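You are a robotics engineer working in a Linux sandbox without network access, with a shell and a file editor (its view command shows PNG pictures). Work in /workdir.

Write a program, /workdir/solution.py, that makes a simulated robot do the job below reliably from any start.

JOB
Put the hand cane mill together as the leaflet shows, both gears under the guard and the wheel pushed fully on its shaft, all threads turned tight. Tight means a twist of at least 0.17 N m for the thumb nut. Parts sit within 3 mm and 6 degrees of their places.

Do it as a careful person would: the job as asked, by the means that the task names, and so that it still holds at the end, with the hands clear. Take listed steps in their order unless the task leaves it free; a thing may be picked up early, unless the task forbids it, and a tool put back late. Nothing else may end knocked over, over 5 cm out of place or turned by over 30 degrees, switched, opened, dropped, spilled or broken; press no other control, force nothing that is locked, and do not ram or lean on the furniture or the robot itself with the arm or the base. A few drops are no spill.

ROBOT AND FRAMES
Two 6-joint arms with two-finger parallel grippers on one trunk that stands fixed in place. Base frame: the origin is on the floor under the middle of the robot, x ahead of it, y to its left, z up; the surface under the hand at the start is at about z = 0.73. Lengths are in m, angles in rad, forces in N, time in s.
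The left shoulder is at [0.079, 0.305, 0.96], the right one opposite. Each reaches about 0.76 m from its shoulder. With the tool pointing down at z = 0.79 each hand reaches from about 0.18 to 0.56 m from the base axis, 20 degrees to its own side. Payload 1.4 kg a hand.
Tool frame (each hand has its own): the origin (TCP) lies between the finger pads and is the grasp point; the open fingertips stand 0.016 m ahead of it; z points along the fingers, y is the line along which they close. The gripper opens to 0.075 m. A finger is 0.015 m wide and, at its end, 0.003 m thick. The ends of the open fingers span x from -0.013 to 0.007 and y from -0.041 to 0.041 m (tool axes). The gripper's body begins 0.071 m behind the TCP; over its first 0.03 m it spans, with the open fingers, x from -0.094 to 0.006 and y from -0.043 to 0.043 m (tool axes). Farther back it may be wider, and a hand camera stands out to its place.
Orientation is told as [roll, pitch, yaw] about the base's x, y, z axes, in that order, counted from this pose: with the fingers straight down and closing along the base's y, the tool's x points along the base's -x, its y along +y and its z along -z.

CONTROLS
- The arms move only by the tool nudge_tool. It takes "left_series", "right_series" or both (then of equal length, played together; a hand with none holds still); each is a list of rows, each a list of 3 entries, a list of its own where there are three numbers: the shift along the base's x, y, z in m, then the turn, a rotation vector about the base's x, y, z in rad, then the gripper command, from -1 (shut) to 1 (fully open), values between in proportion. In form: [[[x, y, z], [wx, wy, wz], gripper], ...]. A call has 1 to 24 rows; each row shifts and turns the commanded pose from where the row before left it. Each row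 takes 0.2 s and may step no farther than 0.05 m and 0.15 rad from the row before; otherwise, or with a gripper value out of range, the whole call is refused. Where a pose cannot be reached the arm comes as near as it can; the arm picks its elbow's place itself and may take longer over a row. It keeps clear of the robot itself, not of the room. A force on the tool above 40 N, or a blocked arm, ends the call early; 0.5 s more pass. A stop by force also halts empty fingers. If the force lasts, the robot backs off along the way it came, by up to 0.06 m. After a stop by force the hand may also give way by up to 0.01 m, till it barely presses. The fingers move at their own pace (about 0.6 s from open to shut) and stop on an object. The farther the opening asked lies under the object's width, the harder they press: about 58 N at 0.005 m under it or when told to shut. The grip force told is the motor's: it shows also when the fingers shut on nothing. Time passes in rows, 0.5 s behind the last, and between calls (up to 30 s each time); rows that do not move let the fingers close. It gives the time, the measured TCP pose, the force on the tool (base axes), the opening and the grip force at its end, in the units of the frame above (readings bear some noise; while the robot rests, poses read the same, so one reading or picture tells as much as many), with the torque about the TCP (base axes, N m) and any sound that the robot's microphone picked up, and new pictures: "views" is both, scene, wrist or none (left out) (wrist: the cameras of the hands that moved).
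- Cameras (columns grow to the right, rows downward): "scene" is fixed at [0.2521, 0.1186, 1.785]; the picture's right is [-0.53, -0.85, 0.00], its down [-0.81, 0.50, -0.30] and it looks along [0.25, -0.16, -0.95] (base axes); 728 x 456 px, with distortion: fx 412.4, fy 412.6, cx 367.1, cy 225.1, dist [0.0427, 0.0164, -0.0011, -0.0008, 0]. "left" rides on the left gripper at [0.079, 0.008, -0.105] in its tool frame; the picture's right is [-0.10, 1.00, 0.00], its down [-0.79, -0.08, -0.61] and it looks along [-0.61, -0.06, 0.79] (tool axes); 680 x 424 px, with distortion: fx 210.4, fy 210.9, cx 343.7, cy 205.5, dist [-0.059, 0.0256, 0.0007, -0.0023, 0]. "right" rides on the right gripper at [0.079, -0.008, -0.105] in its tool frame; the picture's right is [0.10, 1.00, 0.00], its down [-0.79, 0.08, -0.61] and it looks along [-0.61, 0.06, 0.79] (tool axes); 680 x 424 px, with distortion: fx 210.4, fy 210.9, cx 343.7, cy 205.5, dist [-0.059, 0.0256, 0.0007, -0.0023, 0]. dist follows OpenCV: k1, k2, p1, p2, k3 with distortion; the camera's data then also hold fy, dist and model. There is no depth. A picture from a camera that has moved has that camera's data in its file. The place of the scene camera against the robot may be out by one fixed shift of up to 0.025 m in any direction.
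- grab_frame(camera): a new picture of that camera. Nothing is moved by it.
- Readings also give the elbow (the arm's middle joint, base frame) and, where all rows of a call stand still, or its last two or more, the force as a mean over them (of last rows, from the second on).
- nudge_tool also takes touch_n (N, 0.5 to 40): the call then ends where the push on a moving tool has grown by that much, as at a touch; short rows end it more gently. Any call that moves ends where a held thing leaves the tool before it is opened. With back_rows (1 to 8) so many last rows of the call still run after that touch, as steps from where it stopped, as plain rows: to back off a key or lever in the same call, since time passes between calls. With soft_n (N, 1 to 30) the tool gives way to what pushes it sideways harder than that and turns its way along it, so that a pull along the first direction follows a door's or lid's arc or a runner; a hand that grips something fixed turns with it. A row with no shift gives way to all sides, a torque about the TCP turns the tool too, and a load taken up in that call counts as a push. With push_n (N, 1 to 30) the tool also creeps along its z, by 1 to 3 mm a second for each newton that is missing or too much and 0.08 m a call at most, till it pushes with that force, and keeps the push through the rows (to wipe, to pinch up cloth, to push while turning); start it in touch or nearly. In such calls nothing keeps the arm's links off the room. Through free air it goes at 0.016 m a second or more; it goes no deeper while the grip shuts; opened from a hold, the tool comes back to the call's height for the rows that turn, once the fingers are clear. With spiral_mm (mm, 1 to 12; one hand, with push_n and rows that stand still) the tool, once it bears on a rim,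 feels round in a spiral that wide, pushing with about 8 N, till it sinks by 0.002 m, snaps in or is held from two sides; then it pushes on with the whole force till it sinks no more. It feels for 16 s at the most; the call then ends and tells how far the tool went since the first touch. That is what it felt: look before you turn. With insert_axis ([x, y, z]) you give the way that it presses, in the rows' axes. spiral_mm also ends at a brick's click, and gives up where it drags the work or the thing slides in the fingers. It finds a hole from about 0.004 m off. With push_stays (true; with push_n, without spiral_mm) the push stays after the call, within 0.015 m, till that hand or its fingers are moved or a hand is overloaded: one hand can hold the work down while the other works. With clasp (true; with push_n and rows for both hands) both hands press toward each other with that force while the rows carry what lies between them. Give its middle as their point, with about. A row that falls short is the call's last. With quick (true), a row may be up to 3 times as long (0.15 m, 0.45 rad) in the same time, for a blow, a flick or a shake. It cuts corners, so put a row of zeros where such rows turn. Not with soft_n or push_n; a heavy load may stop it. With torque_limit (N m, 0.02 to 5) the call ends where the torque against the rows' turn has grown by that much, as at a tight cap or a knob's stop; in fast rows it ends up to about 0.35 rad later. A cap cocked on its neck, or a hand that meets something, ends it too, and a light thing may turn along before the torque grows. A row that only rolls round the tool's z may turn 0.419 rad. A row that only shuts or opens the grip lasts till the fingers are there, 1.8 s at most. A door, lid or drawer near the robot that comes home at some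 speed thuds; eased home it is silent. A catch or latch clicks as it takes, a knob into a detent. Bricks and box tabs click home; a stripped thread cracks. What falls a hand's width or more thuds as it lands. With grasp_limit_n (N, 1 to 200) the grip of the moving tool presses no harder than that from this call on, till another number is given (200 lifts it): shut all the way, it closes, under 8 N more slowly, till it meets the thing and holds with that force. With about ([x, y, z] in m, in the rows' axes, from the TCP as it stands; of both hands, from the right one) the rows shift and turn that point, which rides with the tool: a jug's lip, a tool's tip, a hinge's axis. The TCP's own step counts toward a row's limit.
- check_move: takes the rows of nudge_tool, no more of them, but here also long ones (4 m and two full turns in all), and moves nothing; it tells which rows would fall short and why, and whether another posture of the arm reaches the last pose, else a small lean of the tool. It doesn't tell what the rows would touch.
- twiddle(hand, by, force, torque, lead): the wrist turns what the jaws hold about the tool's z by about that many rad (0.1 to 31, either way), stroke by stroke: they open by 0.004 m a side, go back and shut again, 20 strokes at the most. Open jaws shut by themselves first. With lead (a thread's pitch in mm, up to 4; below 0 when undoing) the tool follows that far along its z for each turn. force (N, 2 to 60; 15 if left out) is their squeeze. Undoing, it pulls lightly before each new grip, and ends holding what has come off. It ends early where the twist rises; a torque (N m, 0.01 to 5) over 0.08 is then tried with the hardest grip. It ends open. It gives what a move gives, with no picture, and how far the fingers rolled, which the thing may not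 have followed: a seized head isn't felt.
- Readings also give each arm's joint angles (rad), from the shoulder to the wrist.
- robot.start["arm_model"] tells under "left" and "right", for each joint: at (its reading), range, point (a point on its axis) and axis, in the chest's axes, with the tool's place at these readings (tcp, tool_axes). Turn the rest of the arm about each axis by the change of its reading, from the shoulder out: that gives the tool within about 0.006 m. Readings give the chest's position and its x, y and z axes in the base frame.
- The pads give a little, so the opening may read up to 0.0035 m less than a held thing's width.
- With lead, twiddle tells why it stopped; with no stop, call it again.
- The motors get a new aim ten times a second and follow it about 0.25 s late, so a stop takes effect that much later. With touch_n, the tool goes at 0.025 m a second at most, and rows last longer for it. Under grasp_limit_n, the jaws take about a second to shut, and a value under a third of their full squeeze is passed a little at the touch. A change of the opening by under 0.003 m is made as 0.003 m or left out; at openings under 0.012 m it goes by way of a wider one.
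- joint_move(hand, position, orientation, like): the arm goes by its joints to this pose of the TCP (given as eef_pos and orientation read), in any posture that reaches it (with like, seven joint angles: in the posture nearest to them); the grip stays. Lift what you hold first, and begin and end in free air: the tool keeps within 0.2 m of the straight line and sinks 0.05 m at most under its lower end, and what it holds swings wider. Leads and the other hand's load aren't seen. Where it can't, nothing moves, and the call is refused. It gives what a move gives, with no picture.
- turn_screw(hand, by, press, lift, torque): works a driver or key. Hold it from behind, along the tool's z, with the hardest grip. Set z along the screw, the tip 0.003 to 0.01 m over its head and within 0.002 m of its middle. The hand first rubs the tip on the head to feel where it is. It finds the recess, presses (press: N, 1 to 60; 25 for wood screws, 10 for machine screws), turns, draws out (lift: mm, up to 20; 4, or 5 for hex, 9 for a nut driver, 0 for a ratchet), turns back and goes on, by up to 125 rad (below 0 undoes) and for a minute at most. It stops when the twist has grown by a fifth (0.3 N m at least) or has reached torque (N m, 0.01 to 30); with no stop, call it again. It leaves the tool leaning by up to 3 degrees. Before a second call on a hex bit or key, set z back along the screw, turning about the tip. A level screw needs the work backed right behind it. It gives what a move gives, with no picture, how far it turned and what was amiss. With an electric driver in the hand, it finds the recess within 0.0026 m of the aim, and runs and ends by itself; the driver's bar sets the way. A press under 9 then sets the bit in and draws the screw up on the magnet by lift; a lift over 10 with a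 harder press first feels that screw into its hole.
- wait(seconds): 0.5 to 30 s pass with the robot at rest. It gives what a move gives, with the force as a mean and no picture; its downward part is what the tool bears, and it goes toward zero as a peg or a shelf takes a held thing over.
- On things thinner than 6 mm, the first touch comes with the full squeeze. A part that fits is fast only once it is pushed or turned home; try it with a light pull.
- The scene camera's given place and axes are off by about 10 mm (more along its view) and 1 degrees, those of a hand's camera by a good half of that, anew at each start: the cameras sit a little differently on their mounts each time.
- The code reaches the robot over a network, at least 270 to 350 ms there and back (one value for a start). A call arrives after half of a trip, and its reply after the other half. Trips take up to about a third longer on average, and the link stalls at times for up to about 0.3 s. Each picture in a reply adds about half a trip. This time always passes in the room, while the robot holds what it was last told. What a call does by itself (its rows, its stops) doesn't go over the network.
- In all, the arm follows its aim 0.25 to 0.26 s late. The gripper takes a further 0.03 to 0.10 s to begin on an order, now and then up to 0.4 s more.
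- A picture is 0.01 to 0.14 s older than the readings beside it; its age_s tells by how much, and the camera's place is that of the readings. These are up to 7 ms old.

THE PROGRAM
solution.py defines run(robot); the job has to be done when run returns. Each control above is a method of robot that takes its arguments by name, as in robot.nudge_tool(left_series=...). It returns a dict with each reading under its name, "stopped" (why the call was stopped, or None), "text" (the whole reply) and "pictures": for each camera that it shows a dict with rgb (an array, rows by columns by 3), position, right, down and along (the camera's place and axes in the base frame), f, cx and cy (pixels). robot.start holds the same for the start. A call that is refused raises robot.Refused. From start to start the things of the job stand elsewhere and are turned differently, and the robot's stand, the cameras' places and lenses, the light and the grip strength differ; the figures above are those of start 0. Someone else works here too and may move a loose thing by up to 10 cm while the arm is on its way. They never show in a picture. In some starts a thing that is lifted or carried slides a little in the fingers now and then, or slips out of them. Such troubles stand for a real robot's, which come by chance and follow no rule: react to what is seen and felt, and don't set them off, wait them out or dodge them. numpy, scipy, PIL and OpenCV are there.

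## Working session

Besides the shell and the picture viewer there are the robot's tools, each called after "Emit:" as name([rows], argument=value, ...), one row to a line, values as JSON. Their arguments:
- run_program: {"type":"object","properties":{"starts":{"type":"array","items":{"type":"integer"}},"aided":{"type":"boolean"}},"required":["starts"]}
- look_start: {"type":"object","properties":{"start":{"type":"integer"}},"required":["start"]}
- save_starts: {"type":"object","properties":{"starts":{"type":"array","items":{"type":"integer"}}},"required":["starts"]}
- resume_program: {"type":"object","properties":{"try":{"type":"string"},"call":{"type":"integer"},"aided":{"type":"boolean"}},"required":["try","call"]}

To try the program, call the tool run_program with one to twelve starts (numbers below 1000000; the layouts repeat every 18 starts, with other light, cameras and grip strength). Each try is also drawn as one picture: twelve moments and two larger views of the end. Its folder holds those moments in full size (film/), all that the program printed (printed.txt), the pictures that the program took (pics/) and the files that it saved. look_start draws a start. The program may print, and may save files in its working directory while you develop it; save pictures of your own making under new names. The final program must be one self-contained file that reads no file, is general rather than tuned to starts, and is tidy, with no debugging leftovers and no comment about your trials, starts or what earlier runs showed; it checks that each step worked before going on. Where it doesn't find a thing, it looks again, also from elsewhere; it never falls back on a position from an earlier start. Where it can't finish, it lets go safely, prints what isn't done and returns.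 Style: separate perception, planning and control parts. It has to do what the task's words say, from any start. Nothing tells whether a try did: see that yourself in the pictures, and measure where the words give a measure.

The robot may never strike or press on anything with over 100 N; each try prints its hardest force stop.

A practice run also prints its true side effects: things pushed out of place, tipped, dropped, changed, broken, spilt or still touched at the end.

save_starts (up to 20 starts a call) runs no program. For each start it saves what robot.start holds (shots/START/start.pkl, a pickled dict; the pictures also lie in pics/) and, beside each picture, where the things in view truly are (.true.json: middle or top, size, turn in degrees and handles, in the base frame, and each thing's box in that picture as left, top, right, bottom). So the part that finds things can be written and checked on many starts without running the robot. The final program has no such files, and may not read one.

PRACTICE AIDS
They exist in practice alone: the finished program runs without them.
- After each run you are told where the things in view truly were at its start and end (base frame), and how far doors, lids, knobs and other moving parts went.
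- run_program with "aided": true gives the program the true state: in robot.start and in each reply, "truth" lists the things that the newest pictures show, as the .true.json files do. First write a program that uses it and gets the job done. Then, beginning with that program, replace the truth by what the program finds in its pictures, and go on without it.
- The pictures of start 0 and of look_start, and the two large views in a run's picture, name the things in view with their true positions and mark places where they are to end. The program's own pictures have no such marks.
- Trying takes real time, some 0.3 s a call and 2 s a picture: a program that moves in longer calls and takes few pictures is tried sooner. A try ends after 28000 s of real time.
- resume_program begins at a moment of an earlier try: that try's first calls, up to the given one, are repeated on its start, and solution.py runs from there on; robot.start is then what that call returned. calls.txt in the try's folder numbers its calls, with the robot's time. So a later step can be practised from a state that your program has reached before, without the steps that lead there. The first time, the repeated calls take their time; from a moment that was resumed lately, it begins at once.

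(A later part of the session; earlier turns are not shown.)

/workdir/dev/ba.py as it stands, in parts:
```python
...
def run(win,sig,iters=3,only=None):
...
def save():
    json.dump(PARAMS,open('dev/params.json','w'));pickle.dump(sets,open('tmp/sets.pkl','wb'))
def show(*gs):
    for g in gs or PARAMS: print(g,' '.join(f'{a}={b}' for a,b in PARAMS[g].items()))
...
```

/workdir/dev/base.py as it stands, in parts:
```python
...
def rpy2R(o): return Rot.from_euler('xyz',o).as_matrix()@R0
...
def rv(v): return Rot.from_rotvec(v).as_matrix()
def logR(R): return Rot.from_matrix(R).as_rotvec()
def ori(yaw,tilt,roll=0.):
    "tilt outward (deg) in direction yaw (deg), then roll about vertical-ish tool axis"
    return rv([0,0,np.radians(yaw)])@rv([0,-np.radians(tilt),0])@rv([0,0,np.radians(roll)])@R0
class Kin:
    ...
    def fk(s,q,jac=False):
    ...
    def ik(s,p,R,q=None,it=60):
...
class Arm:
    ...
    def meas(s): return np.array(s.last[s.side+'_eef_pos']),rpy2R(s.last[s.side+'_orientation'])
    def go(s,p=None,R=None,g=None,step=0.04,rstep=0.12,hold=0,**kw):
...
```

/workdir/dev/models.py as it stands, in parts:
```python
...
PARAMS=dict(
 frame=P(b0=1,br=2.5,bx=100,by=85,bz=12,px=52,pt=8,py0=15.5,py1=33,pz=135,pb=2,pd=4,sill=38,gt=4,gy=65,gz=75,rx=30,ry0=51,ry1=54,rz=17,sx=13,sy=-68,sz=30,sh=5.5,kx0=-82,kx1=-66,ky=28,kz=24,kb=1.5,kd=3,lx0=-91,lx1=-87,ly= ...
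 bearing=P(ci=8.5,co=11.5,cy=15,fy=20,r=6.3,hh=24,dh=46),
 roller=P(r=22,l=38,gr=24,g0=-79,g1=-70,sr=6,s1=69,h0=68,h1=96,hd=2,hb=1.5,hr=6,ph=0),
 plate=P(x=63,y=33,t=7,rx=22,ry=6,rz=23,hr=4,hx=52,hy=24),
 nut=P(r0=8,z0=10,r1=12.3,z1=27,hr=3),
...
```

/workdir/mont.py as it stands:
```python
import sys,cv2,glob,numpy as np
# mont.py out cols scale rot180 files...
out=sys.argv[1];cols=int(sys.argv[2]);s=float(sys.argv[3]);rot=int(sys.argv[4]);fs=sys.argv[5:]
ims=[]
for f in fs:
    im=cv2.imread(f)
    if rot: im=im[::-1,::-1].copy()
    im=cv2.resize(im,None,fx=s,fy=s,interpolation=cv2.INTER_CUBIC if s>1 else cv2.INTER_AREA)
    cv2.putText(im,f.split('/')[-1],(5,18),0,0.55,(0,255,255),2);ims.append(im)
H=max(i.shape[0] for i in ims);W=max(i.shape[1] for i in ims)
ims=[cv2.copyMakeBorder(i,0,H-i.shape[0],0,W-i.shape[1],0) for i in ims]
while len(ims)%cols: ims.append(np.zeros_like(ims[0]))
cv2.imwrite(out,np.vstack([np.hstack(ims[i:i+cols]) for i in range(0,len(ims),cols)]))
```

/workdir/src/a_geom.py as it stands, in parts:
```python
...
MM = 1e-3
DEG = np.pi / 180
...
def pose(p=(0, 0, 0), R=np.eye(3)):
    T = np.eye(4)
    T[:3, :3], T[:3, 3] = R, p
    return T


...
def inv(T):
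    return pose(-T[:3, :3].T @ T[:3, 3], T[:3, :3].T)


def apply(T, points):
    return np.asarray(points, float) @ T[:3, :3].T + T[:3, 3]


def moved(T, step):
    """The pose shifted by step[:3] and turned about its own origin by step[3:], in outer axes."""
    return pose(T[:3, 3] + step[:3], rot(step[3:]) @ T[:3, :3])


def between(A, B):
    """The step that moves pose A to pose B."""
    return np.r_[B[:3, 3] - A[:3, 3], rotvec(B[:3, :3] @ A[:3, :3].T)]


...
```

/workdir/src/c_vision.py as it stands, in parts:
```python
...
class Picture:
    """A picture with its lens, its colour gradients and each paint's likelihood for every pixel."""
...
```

View /workdir/tmp/a.png

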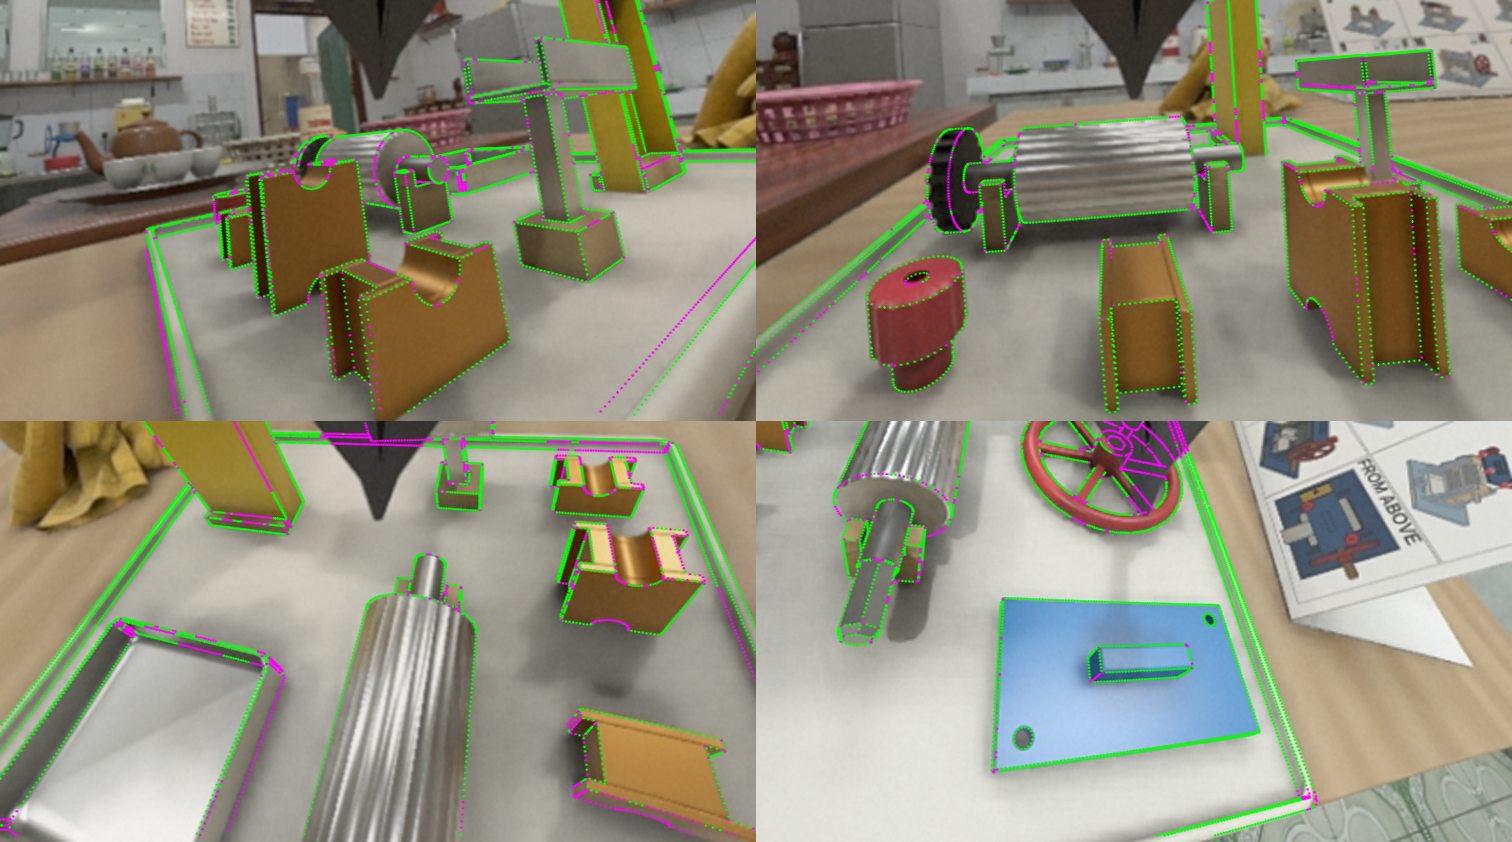

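```bash
cd /workdir; cat > tmp/t.py <<'E'
exec(open('dev/ba.py').read())
t=PARAMS['tray'];t.update(x=150,y=165,r=9,w=4.5,lx=t.lx-2,sx=t.sx-2,gx=71,gy=96,k0=-7.5,k1=12.5,kz=19,kb=1.9,kd=5,l0=-17.5,l1=-14,lz=16)
for s in sets:
    for i,b in enumerate(s['bodies']):
        if b[0]=='ltray': b[1]=b[1]@pose([0.002,0,0]);s['orig'][i]=b[1]
for w,s in((4,1.2),(3,0.9),(3,0.8),(3,0.8)): run(w,s,20)
show();save()
E
python3 tmp/t.py
cat > tmp/armfit.py <<'E'
exec(open('dev/lib.py').read())
sys.path.insert(0,'dev');from base import Kin,rpy2R
from scipy.optimize import least_squares
sets=pickle.load(open('tmp/sets.pkl','rb'))
for s in sets[:2]:
  st=pickle.load(open(f"runs/{s['name']}/views.pkl",'rb'))['start']
  for side in('left','right'):
    K=Kin(st['arm_model'][side],st['chest position'],st['chest axes'])
    V=[v for v in s['views'] if v['side']==side and v['read'] and v['c']>0.4 and v['n']>300]
    D=[]
    for v in V:
        q=np.array(v['read'][side+'_joint angles'])[K.idx];Tt=pose(v['read'][side+'_eef_pos'],rpy2R(v['read'][side+'_orientation']))
        G=Picture(v['pic']).given;p,R,J,Pj=K.fk(q,True)
        D.append(dict(q=q,Tt=Tt,G=G,C=v['C'],J=J,Pj=Pj,cmd=v['cmd'],fk=pose(p,R),ft=v['read'][side+'_ft_force']))
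    M=[inv(d['Tt'])@d['G'] for d in D];M0=M[0]
    print(s['name'],side,len(D),'mount spread',np.std([between(M0,m) for m in M],0)*1e3,'fk-read',np.abs([between(d['fk'],d['Tt']) for d in D]).max(0)*1e3)
    E=np.array([between(d['G'],d['C']) for d in D]);U=np.r_[[1e3]*3,[1/DEG]*3];print('  raw',E.mean(0)*U,E.std(0)*U)
    def tau(d):
        A=d['J'][3:].T;Pj=d['Pj'];Tt=d['Tt']
        ms=[(1.5,(Pj[1]+Pj[2])/2,1),(1.0,(Pj[2]+Pj[3])/2,2),(0.45,Pj[4],3),(0.4,Pj[5],4),(0.6,apply(Tt,[-.035,0,-.09]),5)]
        return np.array([sum(A[j]@np.cross(c-Pj[j],[0,0,-9.81*m]) for m,c,k in ms if k>=j) for j in range(6)])
    for d in D:d['tau']=tau(d)
    def pred(x,d,mode):
        dq=x[:6].copy()
        if mode>0: dq+=x[12:18]*d['tau']
        if mode>1: dq+=x[18:24]*np.tanh(d['tau']/0.05)
        if mode>2: dq+=x[30:36]*d['q']
        if mode>3: dq+=x[36:42]*np.sign(d['cmd']-d['q'])
        p,R=K.fk(d['q']+dq);T=pose(p,R)@inv(d['fk'])@d['G']@moved(np.eye(4),x[6:12])
        return moved(np.eye(4),x[24:30])@T
    for mode in range(5):
        pr=np.r_[[2*DEG]*6,[4*MM]*3,[.5*DEG]*3,[1*DEG]*12,[1*MM]*3,[.05*DEG]*3,[1*DEG]*12]
        f=lambda x:np.r_[np.concatenate([between(pred(x,d,mode),d['C'])/np.r_[[.5*MM]*3,[.15*DEG]*3] for d in D]),x/pr]
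        r=least_squares(f,np.zeros(42),loss='soft_l1',x_scale=pr);x=r.x
        R=np.array([between(pred(x,d,mode),d['C'])*U for d in D])
        print('  mode',mode,'res',1.48*np.median(abs(R),0),'max',abs(R).max(0))
        if mode in(2,4): print('     off',x[:6]/DEG,'mount',x[6:12]*U,'\n     compl',x[12:18]/DEG,'lash',x[18:24]/DEG,*(('\n     scale',x[30:36]/DEG,'dir',x[36:42]/DEG) if mode==4 else()))
E
python3 tmp/armfit.py
```

```text
{'frame': 0.62, 'ltray': 0.62, 'double': 0.57, 'half': 0.6, 'short': 0.51, 'nut': 0.73, 'long': 0.59, 'rtray': 0.63, 'wheel': 0.67, 'plate': 0.72, 'pan': 0.52, 'guard': 0.52, 'chute': 0.58}
{'frame': 0.62, 'ltray': 0.63, 'double': 0.58, 'half': 0.6, 'short': 0.51, 'nut': 0.73, 'long': 0.59, 'rtray': 0.64, 'wheel': 0.67, 'plate': 0.71, 'pan': 0.53, 'guard': 0.53, 'chute': 0.58}
{'frame': 0.62, 'ltray': 0.63, 'double': 0.57, 'half': 0.6, 'short': 0.52, 'nut': 0.73, 'long': 0.59, 'rtray': 0.64, 'wheel': 0.67, 'plate': 0.71, 'pan': 0.53, 'guard': 0.53, 'chute': 0.58}
{'frame': 0.62, 'ltray': 0.62, 'double': 0.57, 'half': 0.6, 'short': 0.51, 'nut': 0.72, 'long': 0.59, 'rtray': 0.64, 'wheel': 0.67, 'plate': 0.71, 'pan': 0.52, 'guard': 0.53, 'chute': 0.58}
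frame b0=4.68 br=2 bx=100 by=85 bz=15.92 px=53.24 pt=7.95 py0=15.49 py1=33.13 pz=137.26 pb=1.38 pd=4.36 sill=42.15 gt=4.03 gy=60.02 gz=85.16 rx=30.28 ry0=53.215 ry1=56.215 rz=20.05 sx=12.1 sy=-71.11 sz=33.94 sh=5.21 kx0=-83.7 kx1=-63.97 ky=27.35 kz=29.39 kb=1.89 kd=6.04 lx0=-94.41 lx1=-90.89 ly=31.05 lz=26.07 tr=3 tz=159 ty=24.04
bearing ci=8.44 co=11.28 cy=14.85 fy=19.87 r=7.57 hh=23.57 dh=45.65
roller r=22.7 l=39.98 gr=24.54 g0=-77.72 g1=-68.5 sr=6.95 s1=67.99 h0=68.07 h1=95.01 hd=2.99 hb=1.95 hr=6.98 ph=12.32
plate x=63.08 y=33.02 t=7.81 rx=23.34 ry=5.45 rz=22.18 hr=3.72 hx=53.05 hy=24.14
nut r0=7.87 z0=11.02 r1=12.35 z1=26.33 hr=3.1
guard x=11.0 y=30.94 t=3.07 z=129.05 kr=5.78 kz=143.59 kx=-2.39
chute l=5.0 z0=60.47 z1=62.69 z2=78.02 x=17.55 y0=-21.99 y1=40.08 t=2
pan x=42.71 y=49.8 z=19.58 r=7.4 t=1.3 f=1.5
wheel R=56.18 r=5.84 z=5.84 sr=3.99 sa=0.39 hr=12.47 hz=24.01 g0=7.7 gz0=10.33 g1=9.02 gz1=51.71 g2=6.03 gz2=58.12 gR=52.12 ga=0.36 xr=7.08 xa=0.52
tray x=150.0 y=165.17 r=11.25 w=4.01 z=13.11 lx=-40.19 ly=-35.13 rx=-14.97 ry=-35.08 cx=53.15 ct=4.78 cy=13.89 cz=28.96 e0=8.01 e1=13.95 ez=37.71 sx=98.05 sy=-40.17 s=12.48 sz=21.69 sh=5.53 gx=71 gy=96 k0=-4.19 k1=11.49 ky=29.55 kz=17.78 kb=0.95 kd=-0.87 l0=-17.0 l1=-14.27 l=31.79 lz=15.83
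005_start7 left 39 mount spread [0.41 0.46 0.19 0.7  0.92 0.6 ] fk-read [0.64 0.55 0.72 2.03 3.39 2.66]
  raw [ 2.92 -0.65 -0.08  1.6   0.82 -0.59] [2.19 1.93 1.51 0.72 0.31 0.29]
  mode 0 res [0.59 0.86 0.5  0.2  0.17 0.18] max [2.7  3.28 3.74 0.58 0.34 0.55]
  mode 1 res [0.57 0.72 0.47 0.18 0.14 0.15] max [2.52 3.23 3.72 0.57 0.29 0.6 ]
  mode 2 res [0.55 0.79 0.43 0.16 0.14 0.14] max [2.43 3.39 3.61 0.51 0.31 0.51]
     off [ 0.17  0.1   0.45  0.8   0.69 -0.63] mount [-2.04  2.    4.6   0.23 -0.15 -0.  ] 
     compl [0.   0.04 0.02 0.21 0.48 0.01] lash [-0.    0.03  0.11  0.19  0.15  0.18]
  mode 3 res [0.58 0.73 0.41 0.15 0.14 0.11] max [2.38 3.55 3.59 0.51 0.33 0.48]
  mode 4 res [0.52 0.73 0.37 0.15 0.15 0.11] max [2.26 3.67 3.4  0.4  0.32 0.43]
     off [ 0.16  0.11  0.18  0.34  0.97 -0.63] mount [-2.07  1.73  4.61  0.24 -0.16 -0.02] 
     compl [ 0.    0.05  0.01  0.49 -0.22  0.  ] lash [ 0.    0.03  0.05  0.09  0.14 -0.07] 
     scale [ 0.01  0.02  0.17  0.34 -0.16 -0.09] dir [-0.02 -0.02 -0.02  0.02 -0.1  -0.03]
005_start7 right 39 mount spread [0.34 0.51 0.27 0.88 0.61 0.59] fk-read [0.63 0.64 0.94 1.7  2.35 1.58]
  raw [-0.86 -3.42  5.28  1.39  0.54 -0.12] [2.41 2.72 1.76 0.52 0.59 0.51]
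  mode 0 res [0.83 1.15 0.72 0.21 0.13 0.22] max [7.36 7.47 7.05 1.57 1.   0.56]
  mode 1 res [0.77 1.06 0.72 0.18 0.14 0.2 ] max [7.64 7.66 6.99 1.52 1.11 0.6 ]
  mode 2 res [0.8  0.94 0.76 0.17 0.13 0.22] max [7.65 7.7  6.98 1.47 1.1  0.61]
     off [-0.2  -0.19  0.49 -0.02 -1.11  0.55] mount [-1.19  5.72 -2.8  -0.56  0.3   0.34] 
     compl [ 0.    0.03 -0.02  0.16 -0.25  0.  ] lash [ 0.   -0.05  0.12 -0.01  0.13  0.01]
  mode 3 res [0.67 0.87 0.54 0.18 0.1  0.19] max [7.98 7.81 6.53 1.45 0.99 0.6 ]
  mode 4 res [0.66 1.02 0.58 0.18 0.1  0.18] max [7.92 7.82 6.33 1.46 1.03 0.6 ]
     off [-0.06 -0.07  0.34 -0.58 -1.44  0.57] mount [-1.12  5.84 -3.01 -0.55  0.29  0.33] 
     compl [-0.    0.05 -0.09  0.53  0.27 -0.  ] lash [-0.   -0.02  0.08 -0.14  0.13  0.04] 
     scale [-0.28 -0.09  0.19  0.44  0.21 -0.01] dir [-0.03 -0.03 -0.03 -0.   -0.   -0.02]
005_start12 left 41 mount spread [0.23 0.45 0.25 0.85 0.69 0.65] fk-read [0.68 0.81 0.57 2.12 2.38 2.26]
  raw [-3.27  1.93  7.58 -1.52 -0.01  0.06] [2.57 2.8  2.66 0.33 0.83 0.55]
  mode 0 res [0.91 0.93 1.26 0.16 0.23 0.21] max [4.71 4.91 3.89 0.82 0.55 0.66]
  mode 1 res [0.96 0.96 1.17 0.1  0.2  0.21] max [4.85 4.8  3.58 0.8  0.5  0.67]
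  mode 2 res [0.85 0.94 1.31 0.13 0.2  0.2 ] max [4.94 4.81 3.57 0.77 0.48 0.68]
     off [-0.62  0.49 -0.34 -1.12 -2.28  0.15] mount [-2.46  5.18 -6.49  0.08  0.05  0.09] 
     compl [-0.    0.02  0.11 -0.02  0.24  0.03] lash [-0.    0.12 -0.08  0.47  0.05  0.42]
  mode 3 res [0.95 0.99 0.98 0.13 0.2  0.2 ] max [5.17 4.8  3.23 0.76 0.46 0.62]
  mode 4 res [1.05 0.72 0.97 0.13 0.2  0.19] max [4.94 4.48 3.19 0.8  0.43 0.63]
     off [-0.61  0.05 -0.69 -1.2  -1.4   0.19] mount [-2.4   4.6  -5.84 -0.    0.03  0.09] 
     compl [ 0.    0.11 -0.04  0.63 -0.47  0.03] lash [ 0.    0.01 -0.17 -0.21  0.01  0.49] 
     scale [-0.08 -0.22  0.52  0.76 -0.56  0.04] dir [-0.07  0.04 -0.    0.03  0.01  0.03]
005_start12 right 35 mount spread [0.21 0.4  0.2  0.75 0.67 0.55] fk-read [0.44 0.59 1.16 2.31 2.66 2.22]
  raw [ 9.57 -0.93  3.26 -2.37  1.85 -0.42] [2.97 4.7  1.98 0.63 0.61 0.32]
  mode 0 res [0.65 1.04 0.88 0.21 0.16 0.18] max [2.88 1.65 3.06 0.47 0.47 0.79]
  mode 1 res [0.63 0.94 0.88 0.19 0.14 0.18] max [2.77 1.77 2.61 0.39 0.44 0.76]
  mode 2 res [0.63 0.95 0.93 0.16 0.13 0.18] max [2.65 1.76 2.66 0.45 0.33 0.8 ]
     off [ 0.3  -0.55  0.1   2.55  1.15  0.14] mount [-2.91  7.75  5.32  0.15 -0.26 -0.11] 
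     compl [ 0.    0.04 -0.01  0.15 -0.41  0.01] lash [ 0.   -0.13  0.02  0.43  0.2   0.45]
  mode 3 res [0.65 0.93 0.75 0.15 0.12 0.15] max [2.58 1.77 2.87 0.49 0.31 0.85]
  mode 4 res [0.68 0.83 0.66 0.14 0.1  0.14] max [2.57 1.87 3.02 0.46 0.29 0.81]
     off [ 0.35 -0.58 -0.51  2.26  0.84  0.13] mount [-2.82  7.96  5.37  0.15 -0.23 -0.1 ] 
     compl [-0.    0.05  0.    0.37  0.06  0.01] lash [-0.   -0.14 -0.12  0.4   0.19  0.37] 
     scale [-0.14  0.16  0.26  0.33  0.21  0.06] dir [-0.01 -0.05  0.01 -0.01 -0.03 -0.05]
```

```bash
cd /workdir
cat > dev/ex4.py <<'E'
def run(robot):
    st=robot.start
    arms={s:Arm(robot,s) for s in('left','right')}
    K={s:Kin(st['arm_model'][s],st['chest position'],st['chest axes']) for s in arms}
    Q={s:K[s].q0.copy() for s in arms};log=[]
    def jgo(s,q,g):
        a=arms[s];k=K[s];q0=Q[s];n=int(np.ceil(np.abs(q-q0).max()/0.045))+1
        rows=[]
        for u in np.linspace(0,1,n+1)[1:]:
            p,R=k.fk(q0+(q-q0)*u);rows.append([list(p-a.p),list(logR(R@a.R.T)),g]);a.p,a.R=p,R
        rows+=[[[0,0,0],[0,0,0],g]]*3;a.g=g
        for i in range(0,len(rows),24):
            a.last=robot.nudge_tool(**{s+'_series':rows[i:i+24]})
            if a.last['stopped']:print('STOP',a.last['stopped'])
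        Q[s]=q;return a.last
    def to(s,p,R,g):
        q,e=K[s].ik(np.array(p),R)
        if e>1e-3: print('noik',s,p);return None
        r=jgo(s,q,g);d=np.linalg.norm(arms[s].meas()[0]-p)
        if d>0.006:print('off',s,d)
        return r
    def snap(cam,r):
        p=robot.grab_frame(camera=cam)
        log.append(dict(side=cam,pic=p['pictures'][cam],read={k:v for k,v in r.items() if k not in('pictures','text','truth')}))
    up=ori(-45,30)
    for rl,g,obs in((0,1.,0),(0,-1.,0),(90,1.,0),(90,0.,0),(-90,1.,0),(-90,-1.,0),(45,1.,0),(-45,1.,0),(0,1.,1),(90,1.,1),(-90,1.,1),(-45,0.,1)):
        R=ori(-70,55)@rv([0,0,np.radians(rl)])
        ax=np.array([0.33,0.03,0.86]);to('left',ax+R@np.array([0.044,0,0]),R,g)
        r=to('right',[0.36,0.03,1.02] if obs==0 else [0.34,-0.03,0.97],ori(70,20) if obs==0 else ori(80,60),-1.)
        if r: snap('right',r);snap('left',r)
    jgo('right',K['right'].q0,1.)
    f=[t for t in st['truth'] if 'frame' in t['name']][0];Rf=rv([0,0,np.radians(f['yaw'])]);c=np.r_[f['centre'][:2],0.73]
    post=c+Rf@np.array([-0.053,0.024,0.115]);yaw=f['yaw']+90
    L=arms['left'];to('left',[0.35,0.2,1.0],ori(yaw,0),1.)
    to('left',post+[0,0,0.07],ori(yaw,15),0.5);L.go(post,hold=2);r=L.go(g=-1.,hold=4);snap('left',r)
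    for i in range(4): r=L.go(L.p+[0,0,0.01],hold=3);print(r['left_torque'],[t for t in robot.grab_frame(camera='scene')['truth'] if 'frame' in t['name']])
    snap('left',r)
    L.go(L.p+[-0.16,-0.1,0],rv([0,0,-0.8])@L.R,step=0.015,rstep=0.05,hold=3);L.go(L.p+[0,0,-0.04],step=0.01,hold=3);L.go(g=1.,hold=4);L.go(L.p+[0,0,0.1])
    pickle.dump(dict(log=log,truth=st['truth'],start={k:v for k,v in st.items() if k!='pictures'}),open('views.pkl','wb'))
E
cat dev/base.py dev/ex4.py > solution.py
```

```text
(no output)
```

Emit:
run_program(starts=[16], aided=true)

```text
start 16: the program ran to its end; ended at 201 s after 83 calls; force stops 0; side effects: none; picture: runs/006_start16/film.png
truly, at the start (base frame, m): cane mill frame middle [0.49, 0.157, 0.809], turned -111.0 degrees; juice pan middle [0.685, 0.555, 0.746], turned -90.0 degrees; half bearing middle [0.492, 0.39, 0.748], turned -90.0 degrees; double bearing middle [0.492, 0.455, 0.759], turned -90.0 degrees; half bearing middle [0.492, 0.52, 0.748], turned -90.0 degrees; half bearing middle [0.467, -0.045, 0.748], turned -91.0 degrees; double bearing middle [0.466, -0.11, 0.759], turned -91.0 degrees; half bearing middle [0.465, -0.175, 0.748], turned -91.0 degrees; short roller middle [0.571, 0.536, 0.767], turned -180.0 degrees; long roller middle [0.544, -0.138, 0.767], turned 179.0 degrees; gear guard middle [0.7, 0.419, 0.808], turned -90.0 degrees; mill top plate middle [0.657, -0.233, 0.747], turned -1.0 degrees; hand wheel middle [0.664, -0.09, 0.765], turned 59.0 degrees; feed chute middle [0.576, 0.392, 0.775], turned -90.0 degrees; thumb nut middle [0.492, 0.585, 0.749], turned -90.0 degrees; thumb nut middle [0.464, -0.24, 0.749], turned -91.0 degrees
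truly, at the end (base frame, m): cane mill frame middle [0.343, 0.097, 0.809], turned -156.0 degrees; juice pan middle [0.685, 0.555, 0.746], turned -90.0 degrees; half bearing middle [0.492, 0.39, 0.748], turned -90.0 degrees; double bearing middle [0.492, 0.455, 0.759], turned -90.0 degrees; half bearing middle [0.492, 0.52, 0.748], turned -90.0 degrees; half bearing middle [0.467, -0.045, 0.748], turned -91.0 degrees; double bearing middle [0.466, -0.11, 0.759], turned -91.0 degrees; half bearing middle [0.465, -0.175, 0.748], turned -91.0 degrees; short roller middle [0.571, 0.536, 0.767], turned -180.0 degrees; long roller middle [0.544, -0.138, 0.767], turned 179.0 degrees; gear guard middle [0.7, 0.419, 0.808], turned -90.0 degrees; mill top plate middle [0.657, -0.233, 0.747], turned -1.0 degrees; hand wheel middle [0.664, -0.09, 0.765], turned 59.0 degrees; feed chute middle [0.576, 0.392, 0.775], turned -90.0 degrees; thumb nut middle [0.492, 0.585, 0.749], turned -90.0 degrees; thumb nut middle [0.464, -0.24, 0.749], turned -91.0 degrees
left cmd [0.5314 0.1979 0.845 ] err mm [-1.8  1.4  1.8] deg [-0.   0.2  0.2] F [0.0, -0.1, 0.7] w 0.0566
left cmd [0.5314 0.1979 0.845 ] err mm [-2.6  0.5  1. ] deg [-0.2  0.3  0.2] F [3.5, -0.7, 4.4] w 0.0159
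left cmd [0.5314 0.1979 0.855 ] err mm [-2.5 -0.2 -6.8] deg [-0.2  0.4  0.2] F [-3.2, 0.8, -12.1] w 0.0159
[-0.18, 0.05, -0.04] [{'name': 'cane mill frame', 'centre': [0.49, 0.158, 0.809], 'size': [0.2, 0.17, 0.159], 'yaw': -111.0, 'tilt': 0, 'foot_top_z': [0.73, 0.889]}]
left cmd [0.5314 0.1979 0.865 ] err mm [ -1.6   2.1 -11.2] deg [0.8 0.8 0.6] F [-0.6, -0.9, -18.4] w 0.0159
[0.36, -0.39, 0.14] [{'name': 'cane mill frame', 'centre': [0.49, 0.16, 0.812], 'size': [0.2, 0.17, 0.159], 'yaw': -111.0, 'tilt': 2, 'foot_top_z': [0.73, 0.894]}]
left cmd [0.5314 0.1979 0.875 ] err mm [ -1.1   4.9 -14.4] deg [1.5 0.8 0.3] F [-5.3, 1.1, -21.7] w 0.0159
[0.55, -0.62, 0.04] [{'name': 'cane mill frame', 'centre': [0.492, 0.163, 0.816], 'size': [0.2, 0.17, 0.159], 'yaw': -111.0, 'tilt': 3, 'foot_top_z': [0.729, 0.903]}]
left cmd [0.5314 0.1979 0.885 ] err mm [  0.6   6.5 -14.4] deg [2.1 0.5 0.2] F [-2.5, 0.3, -22.3] w 0.0162
[0.65, -0.6, 0.01] [{'name': 'cane mill frame', 'centre': [0.496, 0.166, 0.823], 'size': [0.2, 0.17, 0.159], 'yaw': -111.0, 'tilt': 7, 'foot_top_z': [0.728, 0.917]}]
left cmd [0.3714 0.0979 0.885 ] err mm [ 9.9  4.3 -9.5] deg [ 1.9 -1.9 -0.3] F [2.8, -1.7, -21.6] w 0.0163
left cmd [0.3714 0.0979 0.845 ] err mm [21.7 -7.1  4.6] deg [-2.1 -4.7  0.9] F [9.3, 2.5, 3.6] w 0.0165
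left cmd [0.3714 0.0979 0.845 ] err mm [ 0.7  1.  -0.6] deg [-0.3  0.   0.2] F [-1.8, 0.8, -1.0] w 0.075
left cmd [0.3714 0.0979 0.945 ] err mm [-1.3  0.1 -1.6] deg [0.  0.4 0. ] F [0.3, 0.5, -1.7] w 0.075
```

```bash
cd /workdir; python3 mont.py tmp/a.png 4 0.55 1 $(ls runs/006_start16/pics/*right.png | tail -n +2) $(ls runs/006_start16/pics/*left.png | tail -n 2)
```

```text
(no output)
```

View /workdir/tmp/a.png

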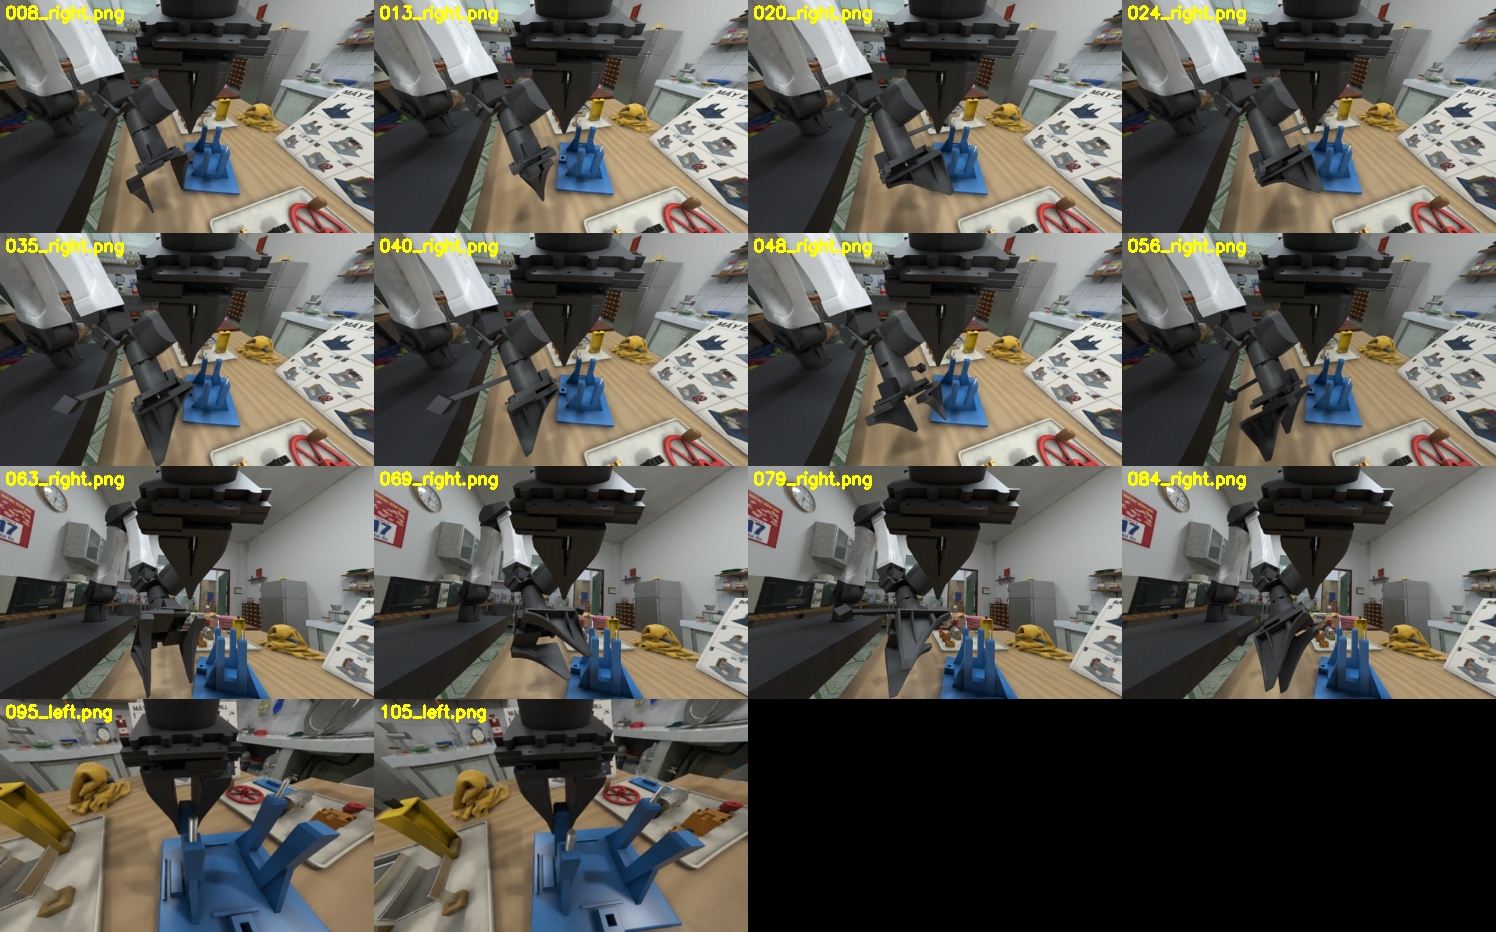

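```bash
cd /workdir; ls -la . src dev runs tmp
```

```text
.:
total 60
drwxr-xr-x  9 agent agent 4096 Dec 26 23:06 .
drwxr-xr-x 22 root  root  4096 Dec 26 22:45 ..
-rw-r--r--  1 agent agent  370 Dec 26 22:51 crop.py
-rw-r--r--  1 agent agent  640 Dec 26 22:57 crops.py
drwxr-xr-x  2 agent agent 4096 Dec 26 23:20 dev
-rw-r--r--  1 agent agent  697 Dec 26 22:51 mont.py
drwxr-xr-x  2 agent agent 4096 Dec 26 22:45 pics
drwxr-xr-x 10 agent agent 4096 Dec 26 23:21 runs
drwxr-xr-x 20 agent agent 4096 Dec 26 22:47 shots
-rw-r--r--  1 agent agent 5350 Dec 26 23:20 solution.py
drwxr-xr-x  2 agent agent 4096 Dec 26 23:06 src
drwxr-xr-x  3 agent agent 4096 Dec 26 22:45 start0
drwxr-xr-x  2 agent agent 4096 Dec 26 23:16 tmp

dev:
total 52
drwxr-xr-x 2 agent agent 4096 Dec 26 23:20 .
drwxr-xr-x 9 agent agent 4096 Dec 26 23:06 ..
-rw-r--r-- 1 agent agent 4696 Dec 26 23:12 ba.py
-rw-r--r-- 1 agent agent 2953 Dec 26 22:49 base.py
-rw-r--r-- 1 agent agent 1130 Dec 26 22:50 ex1.py
-rw-r--r-- 1 agent agent 3676 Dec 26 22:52 ex2.py
-rw-r--r-- 1 agent agent 3464 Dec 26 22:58 ex3.py
-rw-r--r-- 1 agent agent 2397 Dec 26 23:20 ex4.py
-rw-r--r-- 1 agent agent 3878 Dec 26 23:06 lib.py
-rw-r--r-- 1 agent agent 5917 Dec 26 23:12 models.py
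-rw-r--r-- 1 agent agent 1881 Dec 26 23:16 params.json

runs:
total 40
drwxr-xr-x 10 agent agent 4096 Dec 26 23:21 .
drwxr-xr-x  9 agent agent 4096 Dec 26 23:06 ..
drwxr-xr-x  3 agent agent 4096 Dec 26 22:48 002_start17
drwxr-xr-x  4 agent agent 4096 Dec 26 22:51 003_start16
drwxr-xr-x  4 agent agent 4096 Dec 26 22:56 004_start12
drwxr-xr-x  4 agent agent 4096 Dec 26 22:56 004_start16
drwxr-xr-x  4 agent agent 4096 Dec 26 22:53 004_start7
drwxr-xr-x  4 agent agent 4096 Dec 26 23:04 005_start12
drwxr-xr-x  4 agent agent 4096 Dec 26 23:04 005_start7
drwxr-xr-x  4 agent agent 4096 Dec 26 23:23 006_start16

src:
total 28
drwxr-xr-x 2 agent agent 4096 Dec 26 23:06 .
drwxr-xr-x 9 agent agent 4096 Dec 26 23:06 ..
-rw-r--r-- 1 agent agent 8095 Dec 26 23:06 a_geom.py
-rw-r--r-- 1 agent agent 9294 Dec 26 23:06 c_vision.py

tmp:
total 412932
drwxr-xr-x 2 agent agent      4096 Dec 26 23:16 .
drwxr-xr-x 9 agent agent      4096 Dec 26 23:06 ..
-rw-r--r-- 1 agent agent  79941752 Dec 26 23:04 005_start12.pkl
-rw-r--r-- 1 agent agent  79941515 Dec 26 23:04 005_start7.pkl
-rw-r--r-- 1 agent agent   2011130 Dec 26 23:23 a.png
-rw-r--r-- 1 agent agent      2437 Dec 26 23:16 armfit.py
-rw-r--r-- 1 agent agent   2034066 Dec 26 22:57 b.png
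-rw-r--r-- 1 agent agent   3241358 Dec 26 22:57 c.png
-rw-r--r-- 1 agent agent      1244 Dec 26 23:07 cams.py
-rw-r--r-- 1 agent agent   2440951 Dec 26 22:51 d.png
-rw-r--r-- 1 agent agent   2398695 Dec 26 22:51 e.png
-rw-r--r-- 1 agent agent   3620502 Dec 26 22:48 m0.png
-rw-r--r-- 1 agent agent   3559470 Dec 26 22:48 m1.png
-rw-r--r-- 1 agent agent   3451539 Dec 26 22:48 m2.png
-rw-r--r-- 1 agent agent 240154024 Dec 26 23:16 sets.pkl
-rw-r--r-- 1 agent agent       365 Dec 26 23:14 t.py
```

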